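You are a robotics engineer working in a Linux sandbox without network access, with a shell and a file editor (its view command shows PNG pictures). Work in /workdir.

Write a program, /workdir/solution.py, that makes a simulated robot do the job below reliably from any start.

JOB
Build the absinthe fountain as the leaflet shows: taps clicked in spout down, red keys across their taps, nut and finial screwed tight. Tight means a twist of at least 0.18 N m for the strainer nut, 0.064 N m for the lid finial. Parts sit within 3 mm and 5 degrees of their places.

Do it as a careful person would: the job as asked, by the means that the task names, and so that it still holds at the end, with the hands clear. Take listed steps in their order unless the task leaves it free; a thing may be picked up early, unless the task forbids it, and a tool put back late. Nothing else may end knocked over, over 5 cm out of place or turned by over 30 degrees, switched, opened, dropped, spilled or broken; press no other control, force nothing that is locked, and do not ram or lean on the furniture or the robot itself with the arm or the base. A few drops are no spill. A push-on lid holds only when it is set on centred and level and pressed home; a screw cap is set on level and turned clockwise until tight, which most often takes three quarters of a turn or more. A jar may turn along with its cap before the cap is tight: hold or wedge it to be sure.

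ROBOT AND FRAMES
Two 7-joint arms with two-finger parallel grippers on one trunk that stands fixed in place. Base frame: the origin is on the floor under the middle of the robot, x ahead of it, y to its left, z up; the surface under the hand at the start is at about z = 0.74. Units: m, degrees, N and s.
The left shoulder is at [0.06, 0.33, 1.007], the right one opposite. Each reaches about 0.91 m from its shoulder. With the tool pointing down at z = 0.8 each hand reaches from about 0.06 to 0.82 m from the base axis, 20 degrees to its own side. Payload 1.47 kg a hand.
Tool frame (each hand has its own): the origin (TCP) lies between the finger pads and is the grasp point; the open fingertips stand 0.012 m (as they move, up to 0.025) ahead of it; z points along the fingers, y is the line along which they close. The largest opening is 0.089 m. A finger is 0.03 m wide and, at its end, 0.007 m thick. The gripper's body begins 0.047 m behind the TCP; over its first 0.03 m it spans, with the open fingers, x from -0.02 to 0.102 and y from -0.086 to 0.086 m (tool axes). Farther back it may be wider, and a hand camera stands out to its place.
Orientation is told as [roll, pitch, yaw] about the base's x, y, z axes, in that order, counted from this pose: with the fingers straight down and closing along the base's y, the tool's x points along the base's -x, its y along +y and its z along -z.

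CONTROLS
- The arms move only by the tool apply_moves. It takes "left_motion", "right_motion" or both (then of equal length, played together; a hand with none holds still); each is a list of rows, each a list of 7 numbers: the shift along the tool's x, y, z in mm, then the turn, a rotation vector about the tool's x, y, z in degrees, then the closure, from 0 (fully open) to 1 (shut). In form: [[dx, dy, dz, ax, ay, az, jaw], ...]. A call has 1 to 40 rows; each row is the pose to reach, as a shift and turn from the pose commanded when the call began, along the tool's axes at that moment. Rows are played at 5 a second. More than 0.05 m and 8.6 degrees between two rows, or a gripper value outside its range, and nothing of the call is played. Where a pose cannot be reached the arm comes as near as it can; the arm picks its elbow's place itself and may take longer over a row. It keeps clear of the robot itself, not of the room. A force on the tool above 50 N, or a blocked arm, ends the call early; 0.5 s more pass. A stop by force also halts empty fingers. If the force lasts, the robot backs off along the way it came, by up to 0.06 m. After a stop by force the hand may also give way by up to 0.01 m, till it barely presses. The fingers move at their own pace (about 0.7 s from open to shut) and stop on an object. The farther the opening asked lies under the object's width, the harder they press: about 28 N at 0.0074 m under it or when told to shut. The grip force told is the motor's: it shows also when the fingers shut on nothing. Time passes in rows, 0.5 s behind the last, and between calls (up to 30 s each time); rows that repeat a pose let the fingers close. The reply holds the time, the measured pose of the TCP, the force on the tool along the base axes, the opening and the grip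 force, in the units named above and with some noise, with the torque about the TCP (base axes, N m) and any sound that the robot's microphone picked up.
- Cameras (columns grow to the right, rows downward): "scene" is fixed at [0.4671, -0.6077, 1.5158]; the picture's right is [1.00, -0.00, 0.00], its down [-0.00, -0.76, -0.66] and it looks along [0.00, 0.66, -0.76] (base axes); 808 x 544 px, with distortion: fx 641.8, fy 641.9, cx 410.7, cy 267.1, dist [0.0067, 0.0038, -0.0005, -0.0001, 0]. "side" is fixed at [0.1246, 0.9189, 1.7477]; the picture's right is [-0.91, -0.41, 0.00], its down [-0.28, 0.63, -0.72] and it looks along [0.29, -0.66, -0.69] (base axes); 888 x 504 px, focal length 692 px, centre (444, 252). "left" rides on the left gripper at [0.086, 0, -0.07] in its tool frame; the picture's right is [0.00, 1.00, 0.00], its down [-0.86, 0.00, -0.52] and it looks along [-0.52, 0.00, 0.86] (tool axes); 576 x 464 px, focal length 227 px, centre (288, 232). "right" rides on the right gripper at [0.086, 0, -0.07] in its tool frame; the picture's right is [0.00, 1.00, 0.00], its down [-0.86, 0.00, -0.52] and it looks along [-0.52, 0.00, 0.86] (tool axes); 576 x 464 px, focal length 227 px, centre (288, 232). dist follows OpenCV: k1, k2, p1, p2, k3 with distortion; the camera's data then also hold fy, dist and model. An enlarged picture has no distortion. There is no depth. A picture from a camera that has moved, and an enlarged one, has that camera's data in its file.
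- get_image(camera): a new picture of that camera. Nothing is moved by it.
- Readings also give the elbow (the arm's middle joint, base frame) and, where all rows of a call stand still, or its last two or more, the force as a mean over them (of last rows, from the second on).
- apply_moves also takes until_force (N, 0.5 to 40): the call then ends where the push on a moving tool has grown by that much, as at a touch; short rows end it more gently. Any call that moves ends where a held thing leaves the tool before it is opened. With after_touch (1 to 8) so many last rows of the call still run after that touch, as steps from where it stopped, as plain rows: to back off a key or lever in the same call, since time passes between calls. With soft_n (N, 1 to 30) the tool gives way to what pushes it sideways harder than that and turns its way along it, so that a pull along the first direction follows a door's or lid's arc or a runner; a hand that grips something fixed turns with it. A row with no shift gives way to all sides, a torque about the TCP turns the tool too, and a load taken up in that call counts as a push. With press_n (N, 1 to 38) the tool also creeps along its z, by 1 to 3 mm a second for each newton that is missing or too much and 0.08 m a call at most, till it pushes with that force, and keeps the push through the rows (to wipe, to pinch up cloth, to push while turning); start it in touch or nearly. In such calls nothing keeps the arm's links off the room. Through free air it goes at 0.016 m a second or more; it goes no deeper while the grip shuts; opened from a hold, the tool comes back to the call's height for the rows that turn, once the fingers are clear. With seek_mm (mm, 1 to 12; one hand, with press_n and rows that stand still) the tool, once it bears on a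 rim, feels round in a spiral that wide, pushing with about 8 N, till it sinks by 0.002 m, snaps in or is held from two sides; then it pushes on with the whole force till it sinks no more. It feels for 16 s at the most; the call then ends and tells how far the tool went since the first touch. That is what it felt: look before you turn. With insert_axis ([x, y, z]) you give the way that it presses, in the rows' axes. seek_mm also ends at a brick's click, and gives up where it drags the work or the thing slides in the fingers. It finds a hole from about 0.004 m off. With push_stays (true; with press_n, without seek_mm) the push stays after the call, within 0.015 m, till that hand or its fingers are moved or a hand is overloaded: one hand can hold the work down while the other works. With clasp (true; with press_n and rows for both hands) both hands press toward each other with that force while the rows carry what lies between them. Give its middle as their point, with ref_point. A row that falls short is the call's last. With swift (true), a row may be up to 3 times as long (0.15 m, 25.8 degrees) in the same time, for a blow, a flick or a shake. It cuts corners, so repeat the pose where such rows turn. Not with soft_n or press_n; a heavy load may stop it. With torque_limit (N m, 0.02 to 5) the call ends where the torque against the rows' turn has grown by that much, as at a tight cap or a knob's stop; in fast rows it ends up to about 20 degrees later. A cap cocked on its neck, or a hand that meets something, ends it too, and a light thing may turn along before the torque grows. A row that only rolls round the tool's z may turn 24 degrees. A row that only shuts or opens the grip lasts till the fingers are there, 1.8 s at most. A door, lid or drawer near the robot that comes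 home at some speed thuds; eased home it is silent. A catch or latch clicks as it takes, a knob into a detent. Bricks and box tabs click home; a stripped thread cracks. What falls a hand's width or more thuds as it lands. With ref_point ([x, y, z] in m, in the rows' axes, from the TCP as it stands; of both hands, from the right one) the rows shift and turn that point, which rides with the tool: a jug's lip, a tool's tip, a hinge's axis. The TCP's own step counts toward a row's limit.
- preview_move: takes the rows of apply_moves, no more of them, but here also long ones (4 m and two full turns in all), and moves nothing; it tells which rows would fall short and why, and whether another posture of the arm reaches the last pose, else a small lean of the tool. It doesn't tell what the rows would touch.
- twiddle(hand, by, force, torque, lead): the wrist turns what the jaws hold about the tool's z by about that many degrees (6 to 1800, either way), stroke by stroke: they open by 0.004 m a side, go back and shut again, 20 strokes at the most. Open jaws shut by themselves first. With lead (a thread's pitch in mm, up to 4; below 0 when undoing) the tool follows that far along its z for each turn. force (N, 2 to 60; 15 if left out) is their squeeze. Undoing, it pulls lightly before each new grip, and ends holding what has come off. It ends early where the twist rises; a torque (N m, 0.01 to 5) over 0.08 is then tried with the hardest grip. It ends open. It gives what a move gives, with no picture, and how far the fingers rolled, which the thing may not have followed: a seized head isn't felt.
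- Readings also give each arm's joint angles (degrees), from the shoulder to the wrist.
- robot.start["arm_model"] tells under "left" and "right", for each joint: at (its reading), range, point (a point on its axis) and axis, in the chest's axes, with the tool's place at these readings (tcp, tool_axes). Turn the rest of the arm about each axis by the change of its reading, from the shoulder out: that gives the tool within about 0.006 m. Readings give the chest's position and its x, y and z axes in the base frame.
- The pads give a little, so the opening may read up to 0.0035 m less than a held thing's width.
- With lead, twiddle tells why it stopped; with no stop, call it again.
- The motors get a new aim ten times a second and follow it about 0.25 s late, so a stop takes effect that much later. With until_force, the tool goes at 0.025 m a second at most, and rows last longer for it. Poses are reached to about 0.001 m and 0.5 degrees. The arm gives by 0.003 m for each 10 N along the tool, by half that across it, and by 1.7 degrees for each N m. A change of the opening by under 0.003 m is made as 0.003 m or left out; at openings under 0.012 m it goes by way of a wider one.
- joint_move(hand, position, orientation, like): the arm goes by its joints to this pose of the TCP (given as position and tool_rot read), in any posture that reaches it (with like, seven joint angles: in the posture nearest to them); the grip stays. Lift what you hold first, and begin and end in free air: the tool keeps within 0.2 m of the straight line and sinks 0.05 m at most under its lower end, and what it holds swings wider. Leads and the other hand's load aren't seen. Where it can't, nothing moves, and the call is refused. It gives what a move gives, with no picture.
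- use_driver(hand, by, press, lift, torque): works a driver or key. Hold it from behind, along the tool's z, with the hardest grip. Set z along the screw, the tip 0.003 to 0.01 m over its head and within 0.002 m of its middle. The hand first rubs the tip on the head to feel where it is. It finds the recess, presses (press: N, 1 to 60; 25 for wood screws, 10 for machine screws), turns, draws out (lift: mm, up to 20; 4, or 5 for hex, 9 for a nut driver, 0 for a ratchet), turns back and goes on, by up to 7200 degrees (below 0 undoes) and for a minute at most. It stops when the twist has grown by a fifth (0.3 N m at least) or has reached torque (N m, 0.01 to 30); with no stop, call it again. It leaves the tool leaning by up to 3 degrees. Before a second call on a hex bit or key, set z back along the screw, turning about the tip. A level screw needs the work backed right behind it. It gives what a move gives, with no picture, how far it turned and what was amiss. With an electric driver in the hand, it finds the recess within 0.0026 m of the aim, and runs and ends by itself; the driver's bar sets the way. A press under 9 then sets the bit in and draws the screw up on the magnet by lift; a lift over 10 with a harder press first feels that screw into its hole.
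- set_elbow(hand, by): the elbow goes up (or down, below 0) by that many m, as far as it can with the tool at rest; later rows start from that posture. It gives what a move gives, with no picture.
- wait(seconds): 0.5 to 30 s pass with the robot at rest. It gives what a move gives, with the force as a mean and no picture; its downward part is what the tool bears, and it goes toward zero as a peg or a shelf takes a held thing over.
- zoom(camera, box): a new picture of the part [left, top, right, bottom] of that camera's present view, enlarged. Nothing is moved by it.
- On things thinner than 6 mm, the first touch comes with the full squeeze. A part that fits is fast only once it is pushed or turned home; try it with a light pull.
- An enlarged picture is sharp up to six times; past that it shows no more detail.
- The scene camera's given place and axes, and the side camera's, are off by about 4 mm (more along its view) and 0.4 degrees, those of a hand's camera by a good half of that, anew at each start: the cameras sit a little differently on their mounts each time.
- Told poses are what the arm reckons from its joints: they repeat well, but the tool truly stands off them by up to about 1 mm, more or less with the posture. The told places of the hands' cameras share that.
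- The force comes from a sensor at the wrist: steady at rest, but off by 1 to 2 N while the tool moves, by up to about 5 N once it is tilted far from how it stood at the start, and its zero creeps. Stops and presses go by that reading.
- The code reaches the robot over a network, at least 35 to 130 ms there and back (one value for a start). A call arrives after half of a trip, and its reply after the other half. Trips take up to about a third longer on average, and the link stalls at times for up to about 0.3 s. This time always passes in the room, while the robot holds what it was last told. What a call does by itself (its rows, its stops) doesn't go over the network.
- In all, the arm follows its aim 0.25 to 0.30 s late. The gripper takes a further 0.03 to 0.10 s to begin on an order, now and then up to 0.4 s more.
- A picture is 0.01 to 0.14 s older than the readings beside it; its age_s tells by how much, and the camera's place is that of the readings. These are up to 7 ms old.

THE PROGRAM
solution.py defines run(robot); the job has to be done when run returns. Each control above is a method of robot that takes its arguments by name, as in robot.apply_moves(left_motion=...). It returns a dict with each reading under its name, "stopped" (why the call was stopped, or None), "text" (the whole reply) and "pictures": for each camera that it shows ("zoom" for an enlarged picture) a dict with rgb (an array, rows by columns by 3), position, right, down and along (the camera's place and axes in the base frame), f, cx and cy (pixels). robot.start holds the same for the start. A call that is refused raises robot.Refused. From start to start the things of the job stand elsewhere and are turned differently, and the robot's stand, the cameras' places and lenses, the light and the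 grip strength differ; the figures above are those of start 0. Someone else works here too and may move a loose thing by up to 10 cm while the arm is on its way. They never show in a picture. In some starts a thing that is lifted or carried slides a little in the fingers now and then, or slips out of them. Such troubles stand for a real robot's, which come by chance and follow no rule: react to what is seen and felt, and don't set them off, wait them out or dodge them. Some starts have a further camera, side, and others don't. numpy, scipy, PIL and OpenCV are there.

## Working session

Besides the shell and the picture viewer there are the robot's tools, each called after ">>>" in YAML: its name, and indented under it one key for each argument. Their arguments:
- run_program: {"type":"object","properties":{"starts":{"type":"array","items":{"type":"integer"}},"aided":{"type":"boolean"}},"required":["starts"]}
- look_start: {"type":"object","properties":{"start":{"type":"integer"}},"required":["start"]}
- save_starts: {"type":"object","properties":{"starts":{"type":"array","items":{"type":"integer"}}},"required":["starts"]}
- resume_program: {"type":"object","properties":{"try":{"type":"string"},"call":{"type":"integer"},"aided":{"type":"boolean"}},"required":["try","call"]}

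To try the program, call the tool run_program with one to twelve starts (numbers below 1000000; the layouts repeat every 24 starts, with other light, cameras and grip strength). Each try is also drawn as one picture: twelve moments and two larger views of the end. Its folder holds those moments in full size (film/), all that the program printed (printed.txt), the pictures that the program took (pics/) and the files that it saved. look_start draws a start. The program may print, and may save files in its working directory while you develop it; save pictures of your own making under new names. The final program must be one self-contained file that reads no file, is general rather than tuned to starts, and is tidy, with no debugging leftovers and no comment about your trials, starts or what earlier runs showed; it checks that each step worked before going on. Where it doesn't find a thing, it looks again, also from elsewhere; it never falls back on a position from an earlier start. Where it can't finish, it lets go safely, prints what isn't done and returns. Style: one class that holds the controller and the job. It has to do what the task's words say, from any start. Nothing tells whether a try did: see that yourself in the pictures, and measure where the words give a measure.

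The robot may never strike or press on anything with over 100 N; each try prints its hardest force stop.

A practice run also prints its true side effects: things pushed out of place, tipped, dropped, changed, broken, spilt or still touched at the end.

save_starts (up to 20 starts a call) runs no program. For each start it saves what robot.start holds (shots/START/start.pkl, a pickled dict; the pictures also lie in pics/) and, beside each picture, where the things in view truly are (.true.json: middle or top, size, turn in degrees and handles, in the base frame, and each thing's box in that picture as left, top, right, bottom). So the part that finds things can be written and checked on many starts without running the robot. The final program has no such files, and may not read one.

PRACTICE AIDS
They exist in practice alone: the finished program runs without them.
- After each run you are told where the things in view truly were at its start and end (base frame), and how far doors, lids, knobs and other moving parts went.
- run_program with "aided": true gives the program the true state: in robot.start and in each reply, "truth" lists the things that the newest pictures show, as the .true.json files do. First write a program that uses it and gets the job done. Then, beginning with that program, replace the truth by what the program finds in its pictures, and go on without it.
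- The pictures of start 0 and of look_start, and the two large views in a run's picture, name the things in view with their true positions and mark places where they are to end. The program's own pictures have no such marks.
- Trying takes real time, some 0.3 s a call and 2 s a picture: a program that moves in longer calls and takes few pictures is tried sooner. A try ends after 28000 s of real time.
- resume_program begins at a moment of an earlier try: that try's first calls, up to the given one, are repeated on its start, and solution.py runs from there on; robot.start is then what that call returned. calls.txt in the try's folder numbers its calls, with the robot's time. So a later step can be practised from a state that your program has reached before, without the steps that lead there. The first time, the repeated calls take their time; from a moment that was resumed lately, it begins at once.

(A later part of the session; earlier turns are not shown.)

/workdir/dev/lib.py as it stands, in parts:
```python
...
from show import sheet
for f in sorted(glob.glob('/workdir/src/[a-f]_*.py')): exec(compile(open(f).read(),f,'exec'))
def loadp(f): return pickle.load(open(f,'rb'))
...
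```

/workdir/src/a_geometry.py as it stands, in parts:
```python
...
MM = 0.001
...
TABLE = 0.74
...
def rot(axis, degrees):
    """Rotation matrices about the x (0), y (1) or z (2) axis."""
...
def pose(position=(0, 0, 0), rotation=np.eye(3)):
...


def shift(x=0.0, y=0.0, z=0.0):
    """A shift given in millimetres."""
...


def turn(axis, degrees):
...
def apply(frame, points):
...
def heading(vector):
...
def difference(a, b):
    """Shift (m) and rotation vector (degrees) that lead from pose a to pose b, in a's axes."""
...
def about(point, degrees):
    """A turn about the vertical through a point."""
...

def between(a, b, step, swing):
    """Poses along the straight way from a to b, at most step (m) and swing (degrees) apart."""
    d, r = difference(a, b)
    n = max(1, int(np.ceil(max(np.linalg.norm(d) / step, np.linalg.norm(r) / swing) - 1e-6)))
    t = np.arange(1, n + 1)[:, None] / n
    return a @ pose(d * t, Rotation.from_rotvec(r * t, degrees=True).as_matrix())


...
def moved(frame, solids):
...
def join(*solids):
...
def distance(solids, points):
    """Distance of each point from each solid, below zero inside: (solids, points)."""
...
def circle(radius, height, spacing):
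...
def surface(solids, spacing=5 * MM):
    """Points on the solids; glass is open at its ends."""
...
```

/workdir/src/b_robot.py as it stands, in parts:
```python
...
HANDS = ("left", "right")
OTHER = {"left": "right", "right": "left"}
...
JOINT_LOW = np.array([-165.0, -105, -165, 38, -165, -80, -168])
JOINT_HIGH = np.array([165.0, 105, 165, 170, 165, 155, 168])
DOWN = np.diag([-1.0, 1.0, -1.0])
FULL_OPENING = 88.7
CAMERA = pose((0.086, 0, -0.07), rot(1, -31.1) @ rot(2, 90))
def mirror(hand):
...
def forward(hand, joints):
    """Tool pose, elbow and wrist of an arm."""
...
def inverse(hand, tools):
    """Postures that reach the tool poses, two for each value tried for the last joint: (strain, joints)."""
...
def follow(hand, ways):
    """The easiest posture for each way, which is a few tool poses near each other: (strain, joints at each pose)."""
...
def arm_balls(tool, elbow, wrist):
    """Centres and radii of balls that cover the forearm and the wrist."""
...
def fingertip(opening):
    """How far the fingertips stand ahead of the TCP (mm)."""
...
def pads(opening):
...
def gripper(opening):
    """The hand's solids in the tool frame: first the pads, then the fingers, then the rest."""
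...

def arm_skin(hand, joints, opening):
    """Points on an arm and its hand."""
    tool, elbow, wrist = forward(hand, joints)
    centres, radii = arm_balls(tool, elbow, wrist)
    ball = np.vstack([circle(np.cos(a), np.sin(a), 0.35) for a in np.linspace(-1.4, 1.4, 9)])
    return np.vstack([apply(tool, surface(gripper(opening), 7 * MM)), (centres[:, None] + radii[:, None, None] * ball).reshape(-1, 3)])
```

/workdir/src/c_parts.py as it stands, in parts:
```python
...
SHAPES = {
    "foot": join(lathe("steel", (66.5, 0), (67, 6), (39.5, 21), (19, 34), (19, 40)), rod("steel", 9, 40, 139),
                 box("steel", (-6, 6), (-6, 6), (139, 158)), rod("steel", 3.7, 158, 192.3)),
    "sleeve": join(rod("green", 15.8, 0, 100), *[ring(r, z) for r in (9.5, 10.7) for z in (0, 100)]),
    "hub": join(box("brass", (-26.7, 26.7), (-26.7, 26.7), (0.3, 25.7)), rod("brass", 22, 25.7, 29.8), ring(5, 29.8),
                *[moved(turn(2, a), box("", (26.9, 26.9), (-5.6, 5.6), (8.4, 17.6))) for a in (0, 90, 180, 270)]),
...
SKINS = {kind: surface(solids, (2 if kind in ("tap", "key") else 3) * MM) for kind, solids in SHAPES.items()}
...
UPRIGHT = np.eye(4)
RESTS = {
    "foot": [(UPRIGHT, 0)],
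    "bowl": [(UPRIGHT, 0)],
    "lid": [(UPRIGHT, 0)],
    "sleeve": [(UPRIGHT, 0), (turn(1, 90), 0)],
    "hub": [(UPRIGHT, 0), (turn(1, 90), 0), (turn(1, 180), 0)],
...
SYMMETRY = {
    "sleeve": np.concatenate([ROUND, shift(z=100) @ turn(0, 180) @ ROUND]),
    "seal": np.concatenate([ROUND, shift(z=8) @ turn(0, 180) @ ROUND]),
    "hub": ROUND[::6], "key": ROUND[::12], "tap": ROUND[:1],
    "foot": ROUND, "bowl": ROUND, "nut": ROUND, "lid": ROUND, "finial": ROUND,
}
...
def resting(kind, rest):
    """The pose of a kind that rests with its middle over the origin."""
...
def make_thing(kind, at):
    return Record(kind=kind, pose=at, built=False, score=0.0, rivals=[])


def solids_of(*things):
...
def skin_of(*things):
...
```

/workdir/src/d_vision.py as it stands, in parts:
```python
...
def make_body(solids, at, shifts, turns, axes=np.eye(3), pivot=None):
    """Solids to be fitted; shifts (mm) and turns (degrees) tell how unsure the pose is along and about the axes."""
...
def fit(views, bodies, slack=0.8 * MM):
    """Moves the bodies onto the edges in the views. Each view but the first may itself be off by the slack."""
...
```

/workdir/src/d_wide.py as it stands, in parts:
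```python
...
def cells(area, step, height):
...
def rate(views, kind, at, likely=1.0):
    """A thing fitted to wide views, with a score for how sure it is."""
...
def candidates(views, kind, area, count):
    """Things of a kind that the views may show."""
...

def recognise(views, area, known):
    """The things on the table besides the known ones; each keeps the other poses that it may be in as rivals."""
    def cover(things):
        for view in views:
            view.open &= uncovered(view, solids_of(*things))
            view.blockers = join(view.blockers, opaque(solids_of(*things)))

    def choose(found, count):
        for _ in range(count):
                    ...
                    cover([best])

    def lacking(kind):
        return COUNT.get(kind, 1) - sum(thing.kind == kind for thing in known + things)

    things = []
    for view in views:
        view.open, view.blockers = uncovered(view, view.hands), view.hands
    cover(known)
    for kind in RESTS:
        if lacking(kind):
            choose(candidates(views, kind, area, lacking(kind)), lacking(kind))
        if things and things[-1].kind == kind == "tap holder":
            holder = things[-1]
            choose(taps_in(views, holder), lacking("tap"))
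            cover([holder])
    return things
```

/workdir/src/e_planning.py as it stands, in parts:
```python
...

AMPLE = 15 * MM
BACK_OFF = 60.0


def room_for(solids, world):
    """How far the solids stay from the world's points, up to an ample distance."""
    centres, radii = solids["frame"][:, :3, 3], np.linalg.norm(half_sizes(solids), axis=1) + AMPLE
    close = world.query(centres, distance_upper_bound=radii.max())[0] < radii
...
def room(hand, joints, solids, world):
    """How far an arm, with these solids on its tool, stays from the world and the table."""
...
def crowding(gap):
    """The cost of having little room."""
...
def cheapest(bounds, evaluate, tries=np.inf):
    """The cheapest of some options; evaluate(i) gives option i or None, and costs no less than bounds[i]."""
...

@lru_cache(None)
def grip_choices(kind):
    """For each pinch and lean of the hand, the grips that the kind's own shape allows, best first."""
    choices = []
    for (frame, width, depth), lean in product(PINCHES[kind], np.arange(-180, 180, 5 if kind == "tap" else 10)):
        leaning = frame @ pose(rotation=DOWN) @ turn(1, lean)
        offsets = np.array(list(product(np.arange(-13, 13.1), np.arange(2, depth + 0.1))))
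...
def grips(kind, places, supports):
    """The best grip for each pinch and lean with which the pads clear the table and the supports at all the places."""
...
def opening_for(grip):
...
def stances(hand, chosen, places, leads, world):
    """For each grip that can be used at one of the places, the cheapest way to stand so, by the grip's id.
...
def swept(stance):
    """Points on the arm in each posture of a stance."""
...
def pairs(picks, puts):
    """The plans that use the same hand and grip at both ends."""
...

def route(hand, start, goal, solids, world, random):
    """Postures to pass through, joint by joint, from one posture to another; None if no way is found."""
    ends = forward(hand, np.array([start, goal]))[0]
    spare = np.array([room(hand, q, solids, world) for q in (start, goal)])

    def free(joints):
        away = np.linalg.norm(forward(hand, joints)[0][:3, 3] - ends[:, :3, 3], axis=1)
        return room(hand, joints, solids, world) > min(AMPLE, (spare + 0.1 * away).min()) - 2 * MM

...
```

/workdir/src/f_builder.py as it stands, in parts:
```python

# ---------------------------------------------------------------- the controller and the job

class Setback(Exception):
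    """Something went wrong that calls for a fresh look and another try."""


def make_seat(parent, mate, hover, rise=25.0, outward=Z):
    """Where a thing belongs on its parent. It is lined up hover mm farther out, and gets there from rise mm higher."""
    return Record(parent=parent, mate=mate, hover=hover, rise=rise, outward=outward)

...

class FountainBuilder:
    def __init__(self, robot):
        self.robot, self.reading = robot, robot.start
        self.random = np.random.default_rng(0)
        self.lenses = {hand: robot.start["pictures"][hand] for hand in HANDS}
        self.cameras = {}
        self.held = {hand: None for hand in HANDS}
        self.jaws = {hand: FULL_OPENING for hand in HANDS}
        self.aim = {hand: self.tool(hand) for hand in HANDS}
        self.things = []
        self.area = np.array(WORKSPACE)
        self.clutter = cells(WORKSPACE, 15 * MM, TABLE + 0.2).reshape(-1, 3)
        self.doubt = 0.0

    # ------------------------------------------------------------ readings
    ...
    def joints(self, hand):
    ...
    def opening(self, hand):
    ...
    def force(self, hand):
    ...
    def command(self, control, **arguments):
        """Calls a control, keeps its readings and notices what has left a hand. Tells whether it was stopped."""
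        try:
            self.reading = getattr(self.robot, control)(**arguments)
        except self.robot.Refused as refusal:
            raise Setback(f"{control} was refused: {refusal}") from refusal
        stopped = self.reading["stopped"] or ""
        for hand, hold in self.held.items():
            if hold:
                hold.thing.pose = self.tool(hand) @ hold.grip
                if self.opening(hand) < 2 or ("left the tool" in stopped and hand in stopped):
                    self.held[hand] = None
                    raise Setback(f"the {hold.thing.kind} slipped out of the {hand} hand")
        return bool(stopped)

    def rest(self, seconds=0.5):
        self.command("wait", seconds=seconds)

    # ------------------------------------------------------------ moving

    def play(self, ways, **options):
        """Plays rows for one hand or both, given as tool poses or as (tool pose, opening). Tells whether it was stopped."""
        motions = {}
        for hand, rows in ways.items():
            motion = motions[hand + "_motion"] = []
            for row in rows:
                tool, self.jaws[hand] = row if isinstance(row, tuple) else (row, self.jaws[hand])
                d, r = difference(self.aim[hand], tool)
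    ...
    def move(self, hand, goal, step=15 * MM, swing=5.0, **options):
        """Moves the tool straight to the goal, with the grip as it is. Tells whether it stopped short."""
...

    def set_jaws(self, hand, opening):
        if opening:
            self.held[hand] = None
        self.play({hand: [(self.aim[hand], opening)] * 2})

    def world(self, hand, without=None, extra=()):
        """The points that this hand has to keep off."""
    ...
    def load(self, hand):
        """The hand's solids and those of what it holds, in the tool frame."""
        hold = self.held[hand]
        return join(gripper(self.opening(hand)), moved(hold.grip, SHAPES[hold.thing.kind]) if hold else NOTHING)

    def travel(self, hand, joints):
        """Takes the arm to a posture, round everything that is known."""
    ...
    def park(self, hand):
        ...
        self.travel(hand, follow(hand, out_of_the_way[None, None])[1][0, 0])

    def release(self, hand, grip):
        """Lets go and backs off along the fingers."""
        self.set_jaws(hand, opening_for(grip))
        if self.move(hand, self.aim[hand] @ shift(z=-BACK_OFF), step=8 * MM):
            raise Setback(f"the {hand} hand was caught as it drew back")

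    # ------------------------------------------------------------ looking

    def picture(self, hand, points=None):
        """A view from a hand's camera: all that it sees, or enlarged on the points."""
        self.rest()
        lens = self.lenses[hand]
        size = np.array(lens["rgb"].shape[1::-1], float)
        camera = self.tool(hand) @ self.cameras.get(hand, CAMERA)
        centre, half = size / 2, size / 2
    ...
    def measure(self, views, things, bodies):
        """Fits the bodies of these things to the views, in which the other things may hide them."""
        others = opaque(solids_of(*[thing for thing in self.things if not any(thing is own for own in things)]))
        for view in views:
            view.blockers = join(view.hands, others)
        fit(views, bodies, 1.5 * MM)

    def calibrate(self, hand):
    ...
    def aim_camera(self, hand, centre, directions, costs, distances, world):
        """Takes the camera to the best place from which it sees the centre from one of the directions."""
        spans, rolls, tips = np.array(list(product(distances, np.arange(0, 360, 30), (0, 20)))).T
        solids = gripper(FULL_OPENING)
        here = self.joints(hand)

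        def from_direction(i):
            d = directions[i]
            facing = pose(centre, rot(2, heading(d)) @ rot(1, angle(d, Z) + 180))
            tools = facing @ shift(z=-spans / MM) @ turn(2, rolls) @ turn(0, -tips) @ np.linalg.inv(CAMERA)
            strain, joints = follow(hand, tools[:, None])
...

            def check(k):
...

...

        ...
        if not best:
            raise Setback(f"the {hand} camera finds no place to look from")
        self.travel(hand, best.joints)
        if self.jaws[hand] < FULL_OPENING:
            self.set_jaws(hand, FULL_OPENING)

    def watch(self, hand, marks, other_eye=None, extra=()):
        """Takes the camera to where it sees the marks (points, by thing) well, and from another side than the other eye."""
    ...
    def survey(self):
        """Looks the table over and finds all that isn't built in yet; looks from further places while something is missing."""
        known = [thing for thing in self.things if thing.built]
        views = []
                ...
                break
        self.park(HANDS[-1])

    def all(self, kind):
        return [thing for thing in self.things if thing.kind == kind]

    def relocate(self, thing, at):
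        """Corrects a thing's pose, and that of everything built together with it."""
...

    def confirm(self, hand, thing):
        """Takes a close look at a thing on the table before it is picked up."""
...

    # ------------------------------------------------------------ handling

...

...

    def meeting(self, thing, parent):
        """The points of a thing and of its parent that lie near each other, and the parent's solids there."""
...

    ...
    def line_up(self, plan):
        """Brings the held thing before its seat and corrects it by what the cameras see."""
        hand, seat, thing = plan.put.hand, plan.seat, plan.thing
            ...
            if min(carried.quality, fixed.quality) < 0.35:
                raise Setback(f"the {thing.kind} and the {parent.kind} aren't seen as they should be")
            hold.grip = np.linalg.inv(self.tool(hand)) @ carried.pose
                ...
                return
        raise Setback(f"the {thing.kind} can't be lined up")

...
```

```bash
cd /workdir
cat >> src/c_parts.py <<'EOF'


# ---------------------------------------------------------------- the leaflet

# The parts in their order: what each sits on and where, how far out it is lined up, and from how much higher it comes (mm).
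LEAFLET = {
    "sleeve": ("foot", [shift(z=40)], 159, 25),
    "hub": ("foot", [shift(z=140)], 59, 25),
    "tap": ("hub", turn(2, [0, 90, 180, 270]) @ shift(70.5, 0, 13) @ turn(2, 180), 18, 35),
    "key": ("tap", [shift(z=-4) @ turn(2, 90)], 20, 25),
    "seal": ("foot", [shift(z=170)], 29, 25),
    "bowl": ("foot", [shift(z=178)], 21, 25),
    "nut": ("foot", [shift(z=183)], 16, 75),
    "lid": ("bowl", [shift(z=79)], 12, 25),
    "finial": ("lid", [shift(z=39)], 17, 25),
}
# For the screwed parts: the thread's pitch (mm) and the twist that counts as tight (N m).
THREADS = {"nut": (1.3, 0.18), "finial": (1.0, 0.064)}


def seats_for(kind, built):
    """The free seats that the built things offer to a kind."""
    name, mates, hover, rise = LEAFLET[kind]
    seats = [Record(parent=parent, mate=mate, hover=hover, rise=rise, outward=-mate[:3, 0] if kind == "tap" else Z)
             for parent in built if parent.kind == name for mate in mates]
    return [seat for seat in seats
            if all(np.linalg.norm((thing.pose - place_of(seat))[:3, 3]) > 0.02 for thing in built if thing.kind == kind)]


def outward(seat):
    return seat.parent.pose[:3, :3] @ seat.outward


def place_of(seat, out=0.0):
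    """The pose of a thing that is so many mm out from its seat."""
    return pose(outward(seat) * out * MM) @ seat.parent.pose @ seat.mate


def leads(seat):
    """Shifts from a seat to places along the way to it."""
    out = outward(seat) * seat.hover * MM
    return [out * t for t in np.linspace(0, 1, int(seat.hover / 45) + 2)[1:]] + [out + Z * seat.rise * MM]
EOF
python3 - <<'EOF'
import re
p='/workdir/src/c_parts.py'; s=open(p).read()
s=s.replace('''    return Record(kind=kind, pose=at, built=False, score=0.0, rivals=[])''','''    """A thing is built once it is on the fountain, and done once it has been seen to sit there as it should."""
    return Record(kind=kind, pose=at, built=False, done=False, score=0.0, rivals=[])''')
open(p,'w').write(s)

p='/workdir/src/e_planning.py'; s=open(p).read()
s=s.replace('''AMPLE = 15 * MM
BACK_OFF = 60.0
''','''AMPLE = 15 * MM
BACK_OFF = 60.0
LIFT = [Z * 45 * MM]
# Shut fingers that lie just over the lid's shoulder, ready to hold it down.
PRESSES = [Record(tool=shift(43, 0, 30) @ turn(1, lean) @ pose(rotation=DOWN) @ turn(2, roll) @ shift(z=-fingertip(0)), width=-14, cost=0)
           for lean, roll in product((60, 70, 80), (-90, 90))]
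''')
s=s.replace('''def route(hand,''','''def easiest(found):
    """The stance with the least cost, counting that of its grip; None if there is none."""
    return min(found, key=lambda stance: stance.cost + stance.grip.cost, default=None)


def arc(hand, joints, centre, solids, world):
    """The widest swing of a tool about the vertical through the centre, up to 120 degrees: its angles and postures."""
    tool = forward(hand, joints)[0]
    postures, strains = {0: joints}, {0: 0.0}
    for sense in (1, -1):
        angles, before = sense * np.arange(10, 121, 10), joints
        for a, strain, options in zip(angles, *inverse(hand, about(centre, angles) @ tool)):
            jump = np.abs(options - before).max(1)
            spare = np.minimum(options * mirror(hand) - JOINT_LOW, JOINT_HIGH - options * mirror(hand)).min(1)
            costs = np.where((jump < 30) & (spare > 10), strain + jump / 30, np.inf)
            before = options[costs.argmin()]
            if costs.min() == np.inf or room(hand, before, solids, world) < 3 * MM:
                break
            postures[a], strains[a] = before, strain[costs.argmin()]
    while len(postures) > 13:
        del postures[max((min(postures), max(postures)), key=strains.get)]
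    return Record(first=max(postures), last=min(postures), postures=list(postures.values()))


def between_hands(giver, taker):
    """How far two hands that grip the same thing stay apart while either comes in or backs off."""
    gaps = []
    for (tool, grip), (other, its_grip) in ((giver, taker), (taker, giver)):
        standing = cKDTree(apply(other, hand_skin(round(its_grip.width))))
        gaps += [room_for(moved(tool @ shift(z=-back), gripper(opening_for(grip))), standing) for back in (0, 20, 40)]
    return min(gaps)


def meet(giver, taker, places, worlds):
    """The easiest of the places for a thing to pass between two hands, each given as (hand, tool on the thing, grip)."""
    backs = shift(z=[0, -25, -BACK_OFF])
    found = [follow(hand, (places @ tool)[:, None] @ backs) for hand, tool, _ in (giver, taker)]
    strain = found[0][0] + found[1][0]

    def evaluate(i):
        sides = [Record(hand=hand, grip=grip, joints=joints[i]) for (hand, _, grip), (_, joints) in zip((giver, taker), found)]
        gaps = []
        for side, other in (sides, sides[::-1]):
            facing = cKDTree(np.vstack(swept(other)))
            for q in side.joints:
                centres, radii = arm_balls(*forward(side.hand, q))
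                gaps += [room(side.hand, q, gripper(opening_for(side.grip)), worlds[side.hand]), (facing.query(centres)[0] - radii).min()]
        return Record(cost=strain[i], give=sides[0], accept=sides[1]) if min(gaps) > 0.9 * AMPLE else None

    return cheapest(strain, evaluate, 15)


def route(hand,''')
open(p,'w').write(s)

p='/workdir/src/b_robot.py'; s=open(p).read()
s=s.replace('''def arm_skin(hand''','''@lru_cache(None)
def hand_skin(opening):
    return surface(gripper(opening), 6 * MM)


def arm_skin(hand''').replace("apply(tool, surface(gripper(opening), 7 * MM))","apply(tool, hand_skin(opening))")
open(p,'w').write(s)

p='/workdir/src/d_wide.py'; s=open(p).read()
s=s.replace('''    cover(known)
''','''    follow_foot(views, area, known)
    cover(known)
''').replace('''def recognise(views''','''def follow_foot(views, area, built):
    """Shifts what is built to where the views show its foot."""
    for foot in [thing for thing in built if thing.kind == "foot"]:
        found = [rate(views, "foot", foot.pose)] + candidates(views, "foot", area, 1)
        ways = [(other.pose - foot.pose)[:3, 3] * (1, 1, 0) for other in found]
        scores = [other.score / other.likely - np.linalg.norm(way) for other, way in zip(found, ways)]
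        for thing in built:
            thing.pose = pose(ways[np.argmax(scores)]) @ thing.pose


def recognise(views''')
open(p,'w').write(s)

p='/workdir/dev/lib.py'; s=open(p).read()
s=s.replace("for f in sorted(glob.glob('/workdir/src/[a-f]_*.py')): exec(compile(open(f).read(),f,'exec'))",
"open('/workdir/tmp/all.py','w').write(''.join(open(f).read() for f in sorted(glob.glob('/workdir/src/*.py')))); exec(compile(open('/workdir/tmp/all.py').read(),'/workdir/tmp/all.py','exec'))")
open(p,'w').write(s)
EOF
wc -l src/*
```

```text
  245 src/a_geometry.py
  126 src/b_robot.py
  143 src/c_parts.py
  145 src/d_vision.py
  213 src/d_wide.py
  223 src/e_planning.py
  609 src/f_builder.py
 1704 total
```

```bash
cd /workdir
python3 - <<'EOF'
s=open('/workdir/bak/src_ctx3/f_builder.py').read()
def cut(a,b): return s[s.index(a):s.index(b)]
head='''

# ---------------------------------------------------------------- the controller and the job

class Setback(Exception):
    """Something went wrong that calls for a fresh look and another try."""


'''
f=head+cut('class FountainBuilder','    # ------------------------------------------------------------ looking').rstrip()+'\n'
f=f.replace('''        self.held = {hand: None for hand in HANDS}
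''','''        self.grips = {hand: None for hand in HANDS}
        self.held = {hand: None for hand in HANDS}
''').replace('''        self.doubt = 0.0
''','''        self.snaps = 0
        self.doubt = 0.0
        self.surveyed = False
        self.drawn_nearer = False
''').replace('''        stopped = self.reading["stopped"] or ""
''','''        stopped = self.reading["stopped"] or ""
        self.snaps += "snap" in self.reading["text"]
''').replace("@ hold.grip","@ hold.offset").replace("moved(hold.grip,","moved(hold.offset,")
f=f.replace('''    # ------------------------------------------------------------ moving
''','''    def twist(self, hand, centre):
        """The mean torque on a hand about the vertical through the centre."""
        torques = []
        for _ in range(6):
            self.rest()
            torques.append(self.reading[hand + "_moment"][2] + np.cross(self.tool(hand)[:3, 3] - centre, self.force(hand))[2])
        return np.mean(torques)

    def report(self, text):
        print(f"{self.reading['clock']:.0f} s: {text}")

    def all(self, kind):
        return [thing for thing in self.things if thing.kind == kind]

    def loose(self, kind):
        return [thing for thing in self.all(kind) if not thing.built]

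    def fountain(self):
        return [thing for thing in self.things if thing.built]

    @property
    def foot(self):
        return self.all("foot")[0]

    # ------------------------------------------------------------ moving
''')
f=f.replace('''    def set_jaws(self''','''    def relax(self, *hands):
        """Takes the aim of these hands back to where they really are, so that they stop pushing."""
        self.play({hand: [pose((self.tool(hand) - self.aim[hand])[:3, 3] * t) @ self.aim[hand] for t in (0.3, 0.6, 1)] for hand in hands})

    def set_jaws(self''')
f=f[:f.index('    def release(self')]+'''    def approach(self, stance):
        """Takes an empty hand to where it stands back from its grip, with the jaws wide enough to see past."""
        roomy = room(stance.hand, stance.joints[2], gripper(50), self.world(stance.hand)) > 5 * MM
        self.set_jaws(stance.hand, max(opening_for(stance.grip), 50 * roomy))
        self.travel(stance.hand, stance.joints[2])

    def close_on(self, hand, tool, grip):
        """Brings the open pads to the tool pose and shuts them."""
        self.move(hand, tool @ shift(z=-BACK_OFF + 5))
        self.set_jaws(hand, opening_for(grip))
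        self.grips[hand] = grip
        stopped = self.move(hand, tool @ shift(z=-8), step=5 * MM, until_force=6)
        stopped = stopped or self.move(hand, tool, step=2 * MM, until_force=6)
        if stopped and np.linalg.norm(difference(self.tool(hand), tool)[0]) > 2 * MM:
            raise Setback(f"the {hand} hand met something before it could grip")
        self.set_jaws(hand, 0)
        self.check_grip(hand)

    def check_grip(self, hand):
        width = max(self.grips[hand].width, 0)
        if not -4 < self.opening(hand) - width < 3:
            raise Setback(f"the {hand} hand closed to {self.opening(hand)} mm instead of {width}")

    def release(self, hand):
        """Lets go and backs off along the fingers, unless the hand is free already."""
        grip, self.grips[hand] = self.grips[hand], None
        if grip:
            self.set_jaws(hand, opening_for(grip))
            if self.move(hand, self.aim[hand] @ shift(z=-BACK_OFF), step=8 * MM):
                raise Setback(f"the {hand} hand was caught as it drew back")
'''
open('/workdir/src/f_builder.py','w').write(f)

g='\n'+cut('    # ------------------------------------------------------------ looking','    def all(self, kind)')
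g=g.replace('''        fit(views, bodies, 1.5 * MM)
''','''        wider = [Record(**{**vars(body), "freedom": 3 * body.freedom}) for body in bodies]
        fit(views, bodies, 1.5 * MM)
        if min(body.quality for body in bodies) < 0.5:
            fit(views, wider, 1.5 * MM)
            if sum(wide.quality - body.quality for wide, body in zip(wider, bodies)) > 0.08:
                for body, wide in zip(bodies, wider):
                    vars(body).update(vars(wide))
''').replace('''        self.travel(hand, best.joints)
        if self.jaws[hand] < FULL_OPENING:
''','''        self.travel(hand, best.joints)
        if self.jaws[hand] < FULL_OPENING:
''').replace("known = [thing for thing in self.things if thing.built]","known = self.fountain()")
g=g.replace('''        self.park(HANDS[-1])
''','''        self.park(HANDS[-1])
        if not self.all("foot"):
            raise Setback("no foot was found")
''')
g+=cut('    def relocate','    # ------------------------------------------------------------ handling')
open('/workdir/src/g_looking.py','w').write(g)
EOF
cat >> src/g_looking.py <<'EOF'
    def standing(self, at, shifts, turns):
        """All that is built, to be fitted with its foot at this pose."""
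        solids = moved(np.linalg.inv(self.foot.pose), solids_of(*self.fountain()))
        return make_body(solids, at, shifts, (0, 0, turns), pivot=np.zeros(3))

    def carried(self, hand):
        """What a hand holds, to be fitted: it may have slid and turned between the pads."""
        hold = self.held[hand]
        return make_body(SHAPES[hold.thing.kind], hold.thing.pose, (2.5, 0.6, 2.5), (1.5, 4, 2.5), self.tool(hand)[:3, :3],
                         apply(np.linalg.inv(hold.offset), (0, 0, 0.015)))

    def look_round(self, stance, marks, points, sides):
        """Views of the points from a hand's own camera, and from so many sides by the other hand, which stays out of its way."""
        hand = stance.hand
        views = [self.picture(hand, points)]
        for side in range(sides):
            self.watch(OTHER[hand], marks, views[-1].eye if side == sides - 1 else None, swept(stance))
            views.append(self.picture(OTHER[hand], points))
        return views

    def read_foot(self):
        """Takes a close look at the top of the stem from two sides, to learn where the foot stands and how it is turned."""
        foot = self.foot
        foot.built = True
        top = skin_of(*self.fountain())
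        top = top[np.abs(top[:, 2] - TABLE - 0.16) < 0.035]
        self.watch("left", [(foot, top)])
        self.watch("right", [(foot, top)], apply(self.tool("left"), CAMERA[:3, 3]))
        views = [self.picture(hand, top) for hand in HANDS]
        bodies = [self.standing(foot.pose @ turn(2, yaw), (2, 2, 0.6), 6) for yaw in range(-30, 60, 15)]
        for body in bodies:
            self.measure(views, self.fountain(), [body])
        best = max(bodies, key=lambda body: body.quality)
        if best.quality < 0.35:
            raise Setback("the stem isn't seen where it should be")
        self.relocate(foot, best.pose)

    def read_hold(self, hand, views):
        """Learns how the thing lies between the pads."""
        hold, body = self.held[hand], self.carried(hand)
        self.measure(views, [hold.thing], [body])
        if body.quality < 0.35:
            raise Setback(f"the {hold.thing.kind} isn't seen in the hand as it should be")
        hold.offset, hold.thing.pose = np.linalg.inv(self.tool(hand)) @ body.pose, body.pose

    def inspect(self, thing, stance):
        """Measures where a built thing sits; tells how far (mm) and by how much (degrees) it is out of its seat."""
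        skin, thing.built = skin_of(thing), False
        try:
            rest = skin_of(*self.fountain())
            points = np.vstack([skin, rest[cKDTree(skin).query(rest)[0] < 35 * MM]])
            views = self.look_round(stance, [(thing, skin)], points, 1 + (self.doubt > 0))
            fixed, seated = self.standing(self.foot.pose, (1.5, 1.5, 1), 1), make_body(SHAPES[thing.kind], thing.pose, 1.5, (1, 1, 3))
            self.measure(views, self.fountain() + [thing], [fixed, seated])
        finally:
            thing.built = True
        if min(fixed.quality, seated.quality) < 0.3:
            thing.built = fixed.quality < 0.3 or not self.doubt
            raise Setback(f"the {thing.kind} isn't seen in its place")
        self.relocate(self.foot, fixed.pose)
        thing.pose = seated.pose
        d, r = difference(place_of(thing.seat) @ SYMMETRY[thing.kind][thing.index], thing.pose)
        return np.linalg.norm(d) / MM, np.linalg.norm(r)
EOF
wc -l src/*
```

```text
  245 src/a_geometry.py
  126 src/b_robot.py
  143 src/c_parts.py
  145 src/d_vision.py
  213 src/d_wide.py
  223 src/e_planning.py
  189 src/f_builder.py
  200 src/g_looking.py
 1484 total
```

```bash
cd /workdir
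python3 - <<'EOF'
p='/workdir/src/g_looking.py'; s=open(p).read()
a=s.index('    def standing('); b=s.index('    def carried(')
s=s[:a]+'''    def standing(self, built, at, shifts, turns):
        """Built things, to be fitted as one with their foot at this pose."""
        return make_body(moved(np.linalg.inv(self.foot.pose), solids_of(*built)), at, shifts, (0, 0, turns), pivot=np.zeros(3))

'''+s[b:]
s=s.replace("self.standing(foot.pose @ turn(2, yaw)","self.standing(self.fountain(), foot.pose @ turn(2, yaw)")
a=s.index('        skin, thing.built = skin_of(thing), False'); b=s.index('        if min(fixed.quality, seated.quality)')
s=s[:a]+'''        others = [other for other in self.fountain() if other is not thing]
        skin, rest = skin_of(thing), skin_of(*others)
        points = np.vstack([skin, rest[cKDTree(skin).query(rest)[0] < 35 * MM]])
        views = self.look_round(stance, [(thing, skin)], points, 1 + (self.doubt > 0))
        fixed = self.standing(others, self.foot.pose, (1.5, 1.5, 1), 1)
        seated = make_body(SHAPES[thing.kind], thing.pose, 1.5, (1, 1, 3))
        self.measure(views, self.fountain(), [fixed, seated])
'''+s[b:]
open(p,'w').write(s)
EOF
cat > src/h_handling.py <<'EOF'

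    # ------------------------------------------------------------ choosing how to get a thing to its seat

    def supports(self):
        """The things close over which the pads may have to reach."""
        return skin_of(*[thing for thing in self.things if "holder" in thing.kind or (thing.built and thing.kind == "hub")])

    def options(self, kind, chosen, place, way, without=None, extra=()):
        """The stances of both hands for these grips on a thing at this place."""
        return {key: stance for hand in HANDS
                for key, stance in stances(hand, chosen, place @ SYMMETRY[kind], way, self.world(hand, without, extra)).items()}

    def holder(self, thing):
        return next((hand for hand, hold in self.held.items() if hold and hold.thing is thing), None)

    def picks(self, thing, places=(), extra=()):
        """The stances to pick a thing up with grips that also suit these places; for a held thing, the grip that it has."""
        hand = self.holder(thing)
        if hand:
            return {(hand, id(self.grips[hand])): Record(hand=hand, grip=self.grips[hand], cost=0.0, index=0)}
        return self.options(thing.kind, grips(thing.kind, [thing.pose, *places], self.supports()), thing.pose, LIFT, extra=extra)

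    def seatings(self, thing, chosen, seat):
        return self.options(thing.kind, chosen, place_of(seat), leads(seat), thing)

    def choose(self, things, seats):
        """Shares the things out to the seats and gives the plan for the hardest pair; None if none can go straight there."""
        picks = [self.picks(thing) for thing in things]
        chosen = grips_of(stance for found in picks for stance in found.values())
        puts = [self.seatings(things[0], chosen, seat) for seat in seats]
        plans = {(i, j): pairs(picks[i], puts[j]) for i in range(len(things)) for j in range(len(seats))}
        costs = np.full((len(things), len(seats)), 50.0)
        for (i, j), found in plans.items():
            for plan in found:
                plan.thing, plan.seat = things[i], seats[j]
                plan.cost += self.doubt * self.random.random()
                costs[i, j] = min(costs[i, j], plan.cost)
        for pair in sorted(zip(*linear_sum_assignment(costs)), key=lambda pair: -costs[pair]):
            found = plans[pair]
            best = cheapest([plan.cost for plan in found], lambda k: self.with_backing(found[k]))
            if best:
                return best
        return None

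    def stem_grips(self, low):
        """The grips low on the stem, or else those on the stud at its top."""
        return [grip for grip in grips("foot", [self.foot.pose], self.supports()) if (grip.width > 10) == low]

    def with_backing(self, plan):
        """The plan with, for a tap, a stance in which the other hand holds the stem against the push."""
        if plan.thing.kind != "tap":
            return plan
        hand = OTHER[plan.put.hand]
        askew = np.array([0, -15, 15, 180, 165, 195])
        places = pose(self.foot.pose[:3, 3], rot(2, heading(outward(plan.seat)) + 90 + askew))
        pusher = arm_skin(plan.put.hand, plan.put.joints[0], 20)
        plan.backing = easiest(stances(hand, self.stem_grips(False), places, [], self.world(hand, extra=[pusher])).values())
        if not plan.backing:
            return None
        plan.backing.place = places[plan.backing.index]
        plan.cost += plan.backing.cost
        return plan

    def free_spots(self, thing, count):
        """Places on the table with the most room round them, within easy reach and well off the fountain."""
        grid = cells(((self.area[0, 0] + 0.06, 0.76), (max(self.area[1, 0] + 0.06, -0.42), 0.4)), 10 * MM, TABLE).reshape(-1, 3)
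        others = np.vstack([self.clutter, skin_of(*[other for other in self.things if other is not thing])])
        space = cKDTree(others[:, :2]).query(grid[:, :2])[0] - np.ptp(SKINS[thing.kind]) / 2
        worth = np.minimum(space, 0.05) - 0.1 * np.linalg.norm(grid[:, :2] - (0.52, 0), axis=1)
        worth += np.minimum(np.linalg.norm(grid - self.foot.pose[:3, 3], axis=1) - 0.21, 0)
        worth[space < 12 * MM] = -np.inf
        spots = []
        while len(spots) < count and worth.max() > -np.inf:
            spots.append(grid[worth.argmax()])
            worth[np.linalg.norm(grid - spots[-1], axis=1) < 0.08] = -np.inf
        return spots

    def stopover(self, thing, seats, rest):
        """A plan to put the thing down in this rest, such that it can be picked up for one of the seats, if any are given."""
        kind, lying = thing.kind, resting(thing.kind, rest)
        level = pose(Z * TABLE) @ lying
        picks = self.picks(thing, [level])
        later = grips(kind, [level], self.supports())
        puts = {key: put for seat in seats for key, put in self.seatings(thing, later, seat).items()}
        if not picks or (seats and not puts):
            return None
        yaws = [0] if rest[0] is UPRIGHT and len(SYMMETRY[kind]) > 4 else np.arange(0, 360, 30)
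        plans = []
        for spot, yaw in product(self.free_spots(thing, 4), self.random.permutation(yaws)):
            place = pose(spot, rot(2, yaw)) @ lying
            onward = [plan.cost for plan in pairs(self.options(kind, grips_of(puts.values()), place, LIFT, thing), puts)] if seats else [0]
            for plan in pairs(picks, self.options(kind, grips_of(picks.values()), place, [Z * 30 * MM], thing)) if onward else ():
                plan.cost += min(onward) + self.doubt * self.random.random()
                plan.thing, plan.place = thing, place
                plans.append(plan)
            if len({id(plan.place) for plan in plans}) >= 3:
                break
        return min(plans, key=lambda plan: plan.cost, default=None)

    def relay(self, thing, seats):
        """A plan to pass the thing from a hand that can pick it up to the other, with a grip that suits one of the seats."""
        later = [choice.grips[0] for choice in grip_choices(thing.kind)]
        puts = [put for seat in seats for put in self.seatings(thing, later, seat).values()]
        symmetry = SYMMETRY[thing.kind][::1 + 5 * (len(SYMMETRY[thing.kind]) > 4)]
        choices = [Record(pick=pick, put=put, turned=turned, tool=turned @ put.grip.tool)
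                   for pick, put, turned in product(self.picks(thing).values(), puts, symmetry) if pick.hand != put.hand]
        bounds = [c.pick.cost + c.pick.grip.cost + c.put.cost + c.put.grip.cost + 3 * (1 + c.pick.grip.tool[:3, 2] @ c.tool[:3, 2])
                  for c in choices]
        worlds = {hand: self.world(hand, thing) for hand in HANDS}
        places = pose(self.random.uniform((0.4, -0.12, TABLE + 0.14), (0.52, 0.12, TABLE + 0.22), (300, 3)),
                      Rotation.from_quat(self.random.normal(size=(300, 4))).as_matrix())
        found = []
        for i in np.argsort(bounds)[:600]:
            plan = choices[i]
            giver, taker = (plan.pick.hand, plan.pick.grip.tool, plan.pick.grip), (plan.put.hand, plan.tool, plan.put.grip)
            plan.cost = bounds[i] + crowding(between_hands(giver[1:], taker[1:]) - MM)
            plan.thing, plan.meeting = thing, plan.cost < np.inf and meet(giver, taker, places, worlds)
            if plan.meeting:
                found.append(plan)
            if len(found) >= 8:
                break
        return min(found, key=lambda plan: plan.cost + plan.meeting.cost, default=None)
EOF
python3 - <<'EOF'
p='/workdir/src/e_planning.py'; s=open(p).read()
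s=s.replace('''def easiest(found)''','''def grips_of(found):
    """The different grips that these stances use."""
    return list({id(stance.grip): stance.grip for stance in found}.values())


def easiest(found)''')
open(p,'w').write(s)
EOF
```

```text
(no output)
```

```bash
cd /workdir
cat >> src/h_handling.py <<'EOF'

    # ------------------------------------------------------------ handling

    def grasp(self, hand, thing, grip, turned):
        """Closes a hand on a thing, which it regards as turned by one of its symmetries."""
        self.close_on(hand, thing.pose @ turned @ grip.tool, grip)
        self.held[hand] = Record(thing=thing, offset=np.linalg.inv(grip.tool))

    def take(self, plan):
        """Picks a thing up from the table, unless it is held. Tells whether it has it; a close look may call for another plan."""
        thing, hand = plan.thing, plan.pick.hand
        if self.held[hand]:
            return True
        self.approach(plan.pick)
        if not self.confirm(hand, thing):
            return False
        self.grasp(hand, thing, plan.pick.grip, SYMMETRY[thing.kind][plan.pick.index])
        if self.move(hand, pose(LIFT[0]) @ self.aim[hand], step=6 * MM):
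            raise Setback(f"the {thing.kind} doesn't lift freely")
        return True

    def put_down(self, plan):
        """Sets the held thing down on the table."""
        hand, thing = plan.put.hand, plan.thing
        self.travel(hand, plan.put.joints[-1])
        self.read_hold(hand, self.look_round(plan.put, [(thing, skin_of(thing))], skin_of(thing), 1))
        goal = plan.place @ SYMMETRY[thing.kind][plan.put.index] @ np.linalg.inv(self.held[hand].offset)
        self.move(hand, pose(Z * 8 * MM) @ goal, step=4 * MM, until_force=5)
        self.move(hand, pose(Z * -4 * MM) @ goal, step=MM, until_force=3)
        self.release(hand)
        thing.pose = plan.place

    def set_down(self, thing, seats=()):
        """Moves a thing to a free spot, upright if it can be, and fit to go on to one of the seats. Tells whether there is a way."""
        rests = [(UPRIGHT, 0)] + [rest for rest in RESTS[thing.kind] if rest[0] is not UPRIGHT]
        plan = next(filter(None, (self.stopover(thing, seats, rest) for rest in rests)), None)
        if plan and self.take(plan):
            self.put_down(plan)
        return bool(plan)

    def hand_over(self, thing, seats):
        """Picks a thing up and passes it to the other hand. Tells whether there is a way."""
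        plan = self.relay(thing, seats)
        if plan and self.take(plan):
            give, accept = plan.meeting.give, plan.meeting.accept
            self.travel(give.hand, give.joints[0])
            self.approach(accept)
            self.read_hold(give.hand, [self.picture(hand, skin_of(thing)) for hand in HANDS])
            self.grasp(accept.hand, thing, accept.grip, plan.turned)
            self.release(give.hand)
        return bool(plan)

    def make_way(self):
        """Parks the hands that hold nothing."""
        for hand in HANDS:
            if not self.held[hand]:
                self.park(hand)

    def fetch(self, kind):
        """Gets a thing of this kind into a hand, with a grip that suits a free seat, and gives the plan."""
        seats = seats_for(kind, self.fountain())
        for _ in range(6):
            self.make_way()
            things = list(filter(self.holder, self.loose(kind))) or self.loose(kind)
            if not things:
                raise Setback(f"no {kind} was found")
            plan = self.choose(things, seats)
            if plan:
                if self.take(plan):
                    return plan
            elif not any(way(thing, seats) for way, thing in product((self.set_down, self.hand_over), things)):
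                raise Setback(f"no hand can get the {kind} to its seat")
        raise Setback(f"the {kind} won't lie so that it can be fitted")

    def hemmed_in(self, thing, ghosts):
        """Whether a loose thing would be in the way of these things to come, or hard to get at beside them."""
        if np.linalg.norm((thing.pose - ghosts[0].pose)[:3, 3]) > 0.22:
            return False
        if distance(solids_of(ghosts[0]), skin_of(thing)).min() < 6 * MM:
            return True
        pick = easiest(self.picks(thing, extra=[skin_of(*ghosts)]).values())
        return not pick or pick.cost + pick.grip.cost > 6

    def draw_nearer(self, way):
        """Slides the foot over the table by its stem."""
        passed = [skin_of(*[thing for thing in self.things if not thing.built]) - way]
        stance = easiest(self.options("foot", self.stem_grips(True), self.foot.pose, [], extra=passed).values())
        if not stance or room_for(moved(pose(way), solids_of(self.foot)), self.world("left", self.foot)) < 3 * MM:
            return
        hand = stance.hand
        self.approach(stance)
        self.close_on(hand, stance.tool, stance.grip)
        self.drawn_nearer = True
        self.play({hand: between(stance.tool, pose(way + Z * MM) @ stance.tool, 3 * MM, 5)})
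        self.relax(hand)
        self.relocate(self.foot, pose((self.tool(hand) - stance.tool)[:3, 3] * (1, 1, 0)) @ self.foot.pose)
        self.release(hand)
        self.read_foot()

    def make_room(self):
        """Moves aside the parts that the fountain would hem in, and draws the foot nearer if its far side is out of reach."""
        far = self.foot.pose[0, 3] > 0.69 and not self.drawn_nearer and len(self.fountain()) == 1
        way = -X * 38 * MM * far
        ghosts = [make_thing(thing.kind, pose(way) @ thing.pose) for thing in [self.foot] + self.fountain()]
        for kind in LEAFLET:
            ghosts += [make_thing(kind, place_of(seat)) for seat in seats_for(kind, ghosts)]
            for thing in self.loose(kind):
                self.make_way()
                if self.hemmed_in(thing, ghosts):
                    self.set_down(thing)
        if far:
            self.make_way()
            self.draw_nearer(way)
EOF
python3 - <<'EOF'
p='/workdir/src/h_handling.py'; s=open(p).read()
s=s.replace("for thing in [self.foot] + self.fountain()]","for thing in self.fountain()]")
open(p,'w').write(s)
EOF
```

```text
(no output)
```

```bash
cd /workdir
python3 - <<'EOF'
s=open('/workdir/bak/src_ctx3/f_builder.py').read()
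meeting=s[s.index('    def meeting('):s.index('    def look_round(')]
open('/workdir/src/i_seating.py','w').write('''
    # ------------------------------------------------------------ seating

    def seat_pose(self, plan, out=0.0):
        """The tool pose that has the held thing so many mm out from its seat."""
        return place_of(plan.seat, out) @ SYMMETRY[plan.thing.kind][plan.put.index] @ np.linalg.inv(self.held[plan.put.hand].offset)

    def short(self, plan):
        """How many mm the held thing is short of its seat."""
        return (self.tool(plan.put.hand) - self.seat_pose(plan))[:3, 3] @ outward(plan.seat) / MM

'''+meeting)
EOF
cat >> src/i_seating.py <<'EOF'
    def line_up(self, plan):
        """Brings the held thing before its seat and corrects it by what the cameras see."""
        hand, seat, thing = plan.put.hand, plan.seat, plan.thing
        parent, hold = seat.parent, self.held[hand]
        self.move(hand, self.seat_pose(plan, seat.hover + 2), step=5 * MM, until_force=4)
        for _ in range(3):
            own, theirs, solids = self.meeting(thing, parent)
            views = self.look_round(plan.put, [(thing, own), (parent, theirs)], np.vstack([skin_of(thing), theirs]), 2)
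            carried = self.carried(hand)
            fixed = make_body(solids, parent.pose, (1.5, 1.5, 0.6), (0, 0, 2), pivot=np.zeros(3))
            self.measure(views, [thing, parent], [fixed, carried])
            if min(carried.quality, fixed.quality) < 0.35:
                raise Setback(f"the {thing.kind} and the {parent.kind} aren't seen as they should be")
            hold.offset = np.linalg.inv(self.tool(hand)) @ carried.pose
            self.relocate(parent, fixed.pose)
            goal = self.seat_pose(plan, seat.hover)
            d, r = difference(carried.pose, goal @ hold.offset)
            self.move(hand, goal, step=4 * MM, swing=3)
            if np.linalg.norm(d) < 6 * MM and np.linalg.norm(r) < 5:
                return
        raise Setback(f"the {thing.kind} can't be lined up")

    def feed(self, plan, force, slack=3.5, out=-3.0):
        """Moves the held thing in till it meets this force. If that is over slack mm short of its seat, tries a little to each side."""
        hand, hold = plan.put.hand, self.held[plan.put.hand]
        across = np.linalg.svd(outward(plan.seat)[None])[2][1:]
        rings = np.vstack([np.zeros(3), circle(0.9 * MM, 0, MM), circle(1.8 * MM, 0, 1.1 * MM)])
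        least, steps = np.inf, []
        while True:
            self.move(hand, self.seat_pose(plan, out), step=2 * MM, until_force=force)
            short = self.short(plan)
            if short <= slack:
                return
            if short < least - 2.5:
                least, steps = short, list(np.diff(rings[:, :2], axis=0) @ across)
            if not steps:
                raise Setback(f"the {plan.thing.kind} stops {short:.0f} mm short of its seat")
            back = self.seat_pose(plan, short + 2.5)
            hold.offset = pose(-steps.pop(0) @ back[:3, :3]) @ hold.offset
            self.play({hand: [back, self.seat_pose(plan, short + 2.5)]})

    def draw_back(self, plan):
        """Draws the held thing back from its seat with no more than a light pull. Tells whether it came."""
        hand, seat = plan.put.hand, plan.seat
        for _ in range(2):
            left = seat.hover - self.short(plan)
            if left < 2 or not self.move(hand, pose(outward(seat) * left * MM) @ self.aim[hand], step=1.5 * MM, until_force=4):
                self.move(hand, pose(Z * seat.rise * MM) @ self.seat_pose(plan, seat.hover), step=5 * MM)
                return True
        return False

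    def click_in(self, plan):
        """Pushes a tap into its socket till it snaps, while the other hand holds the stem against the push."""
        hand, backing, out = plan.put.hand, plan.backing, outward(plan.seat)
        other, snaps = backing.hand, self.snaps
        self.feed(plan, 3, 8, 5)
        self.approach(backing)
        stud = skin_of(self.foot)
        body = make_body(SHAPES["foot"], self.foot.pose, (2, 2, 0.6), 0)
        self.measure([self.picture(other, stud[stud[:, 2] > TABLE + 0.16])], [self.foot], [body])
        self.close_on(other, pose(body.pose[:3, 3], backing.place[:3, :3]) @ backing.grip.tool, backing.grip)
        start, zero = self.tool(hand), {h: self.force(h) for h in HANDS}
        for _ in range(40):
            push, brace = (self.force(h) - zero[h] for h in (hand, other))
            if self.snaps > snaps or push @ out > 44:
                break
            step = np.interp(push @ out, (25, 35), (1.5, 0.7)) * MM * out
            drift = (start - self.tool(hand))[:3, 3]
            steps = {hand: 0.7 * (drift - out * (drift @ out)) - step, other: 0.2 * MM * (0.86 * push + brace) + 0.7 * step * (push @ out > 2)}
            if self.play({h: [pose(steps[h]) @ self.aim[h]] * 2 for h in HANDS}):
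                break
        self.relax(*HANDS)
        self.release(other)
        if self.snaps == snaps:
            raise Setback("the tap doesn't click")

    def press(self, hand, rows, force, **options):
        """Plays rows while the hand pushes straight down."""
        self.play({hand: rows}, press_n=force, insert_axis=(-self.aim[hand][2, :3]).tolist(), **options)

    def start_thread(self, plan):
        """Sets a screwed part on its stud and turns it back and then forward under a light push, so that the thread takes."""
        hand, thing = plan.put.hand, plan.thing
        self.feed(plan, 4, 13)
        touch = self.short(plan)
        self.park(OTHER[hand])
        centre = thing.pose[:3, 3]
        swing = arc(hand, self.joints(hand), centre, gripper(self.opening(hand)), self.world(hand))
        for degrees in (swing.first, swing.last - swing.first):
            self.press(hand, swung(self.aim[hand], centre, 0, degrees, 7), 4)
        hold = self.held[hand]
        hold.offset = np.linalg.inv(self.tool(hand)) @ pose(thing.pose[:3, 3], place_of(plan.seat)[:3, :3])
        plan.put.index = 0
        if touch - self.short(plan) < 3 and self.draw_back(plan):
            raise Setback(f"the {thing.kind}'s thread doesn't take")

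    def let_be(self, plan):
        """Lets go of a thing on the fountain."""
        thing = plan.thing
        thing.seat, thing.index, thing.built = plan.seat, plan.put.index, True
        self.release(plan.put.hand)

    def approve(self, thing, stance):
        """Checks by eye that a thing sits in its place, and counts it as done."""
        gap, askew = self.inspect(thing, stance)
        if gap > 3 or askew > (4.5 if self.doubt else 3):
            raise Setback(f"the {thing.kind} sits {gap:.1f} mm and {askew:.1f} degrees out of its place")
        thing.pose, thing.done = place_of(thing.seat) @ SYMMETRY[thing.kind][thing.index], True
        self.report(f"the {thing.kind} is in place")

    def put_on(self, kind):
        """Brings a part of this kind from the table to its seat."""
        plan = self.fetch(kind)
        hand = plan.put.hand
        self.travel(hand, plan.put.joints[-1])
        try:
            self.line_up(plan)
            if kind == "tap":
                self.click_in(plan)
            elif kind in THREADS:
                self.start_thread(plan)
            else:
                self.feed(plan, 6)
        except Setback:
            self.release(OTHER[hand])
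            if not self.held[hand] or self.draw_back(plan):
                raise
        self.let_be(plan)
        if kind not in THREADS:
            self.approve(plan.thing, plan.put)

    def reseat(self, thing):
        """Looks again at a part that seems out of its place, and sets it right if it is."""
        put = easiest(self.seatings(thing, grips(thing.kind, [thing.pose], self.supports()), thing.seat).values())
        if not put:
            raise Setback(f"no hand can get at the {thing.kind}")
        plan = Record(thing=thing, seat=thing.seat, put=put)
        self.approach(put)
        gap, askew = self.inspect(thing, put)
        if gap > 2 or askew > 2.5:
            self.grasp(put.hand, thing, put.grip, np.linalg.inv(SYMMETRY[thing.kind][thing.index]) @ SYMMETRY[thing.kind][put.index])
            try:
                self.move(put.hand, self.seat_pose(plan, self.short(plan)), step=2 * MM, swing=2, until_force=8)
                self.feed(plan, 8)
            finally:
                self.let_be(plan)
        self.approve(thing, put)
EOF
python3 - <<'EOF'
p='/workdir/src/a_geometry.py'; s=open(p).read()
s=s.replace('''def between(a, b''','''def swung(tool, centre, start, end, step):
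    """Poses of a tool as it swings about the vertical through the centre, from one angle to another."""
    return list(about(centre, np.linspace(start, end, int(abs(end - start) / step) + 2)[1:]) @ tool)


def between(a, b''')
open(p,'w').write(s)
EOF
```

```text
(no output)
```

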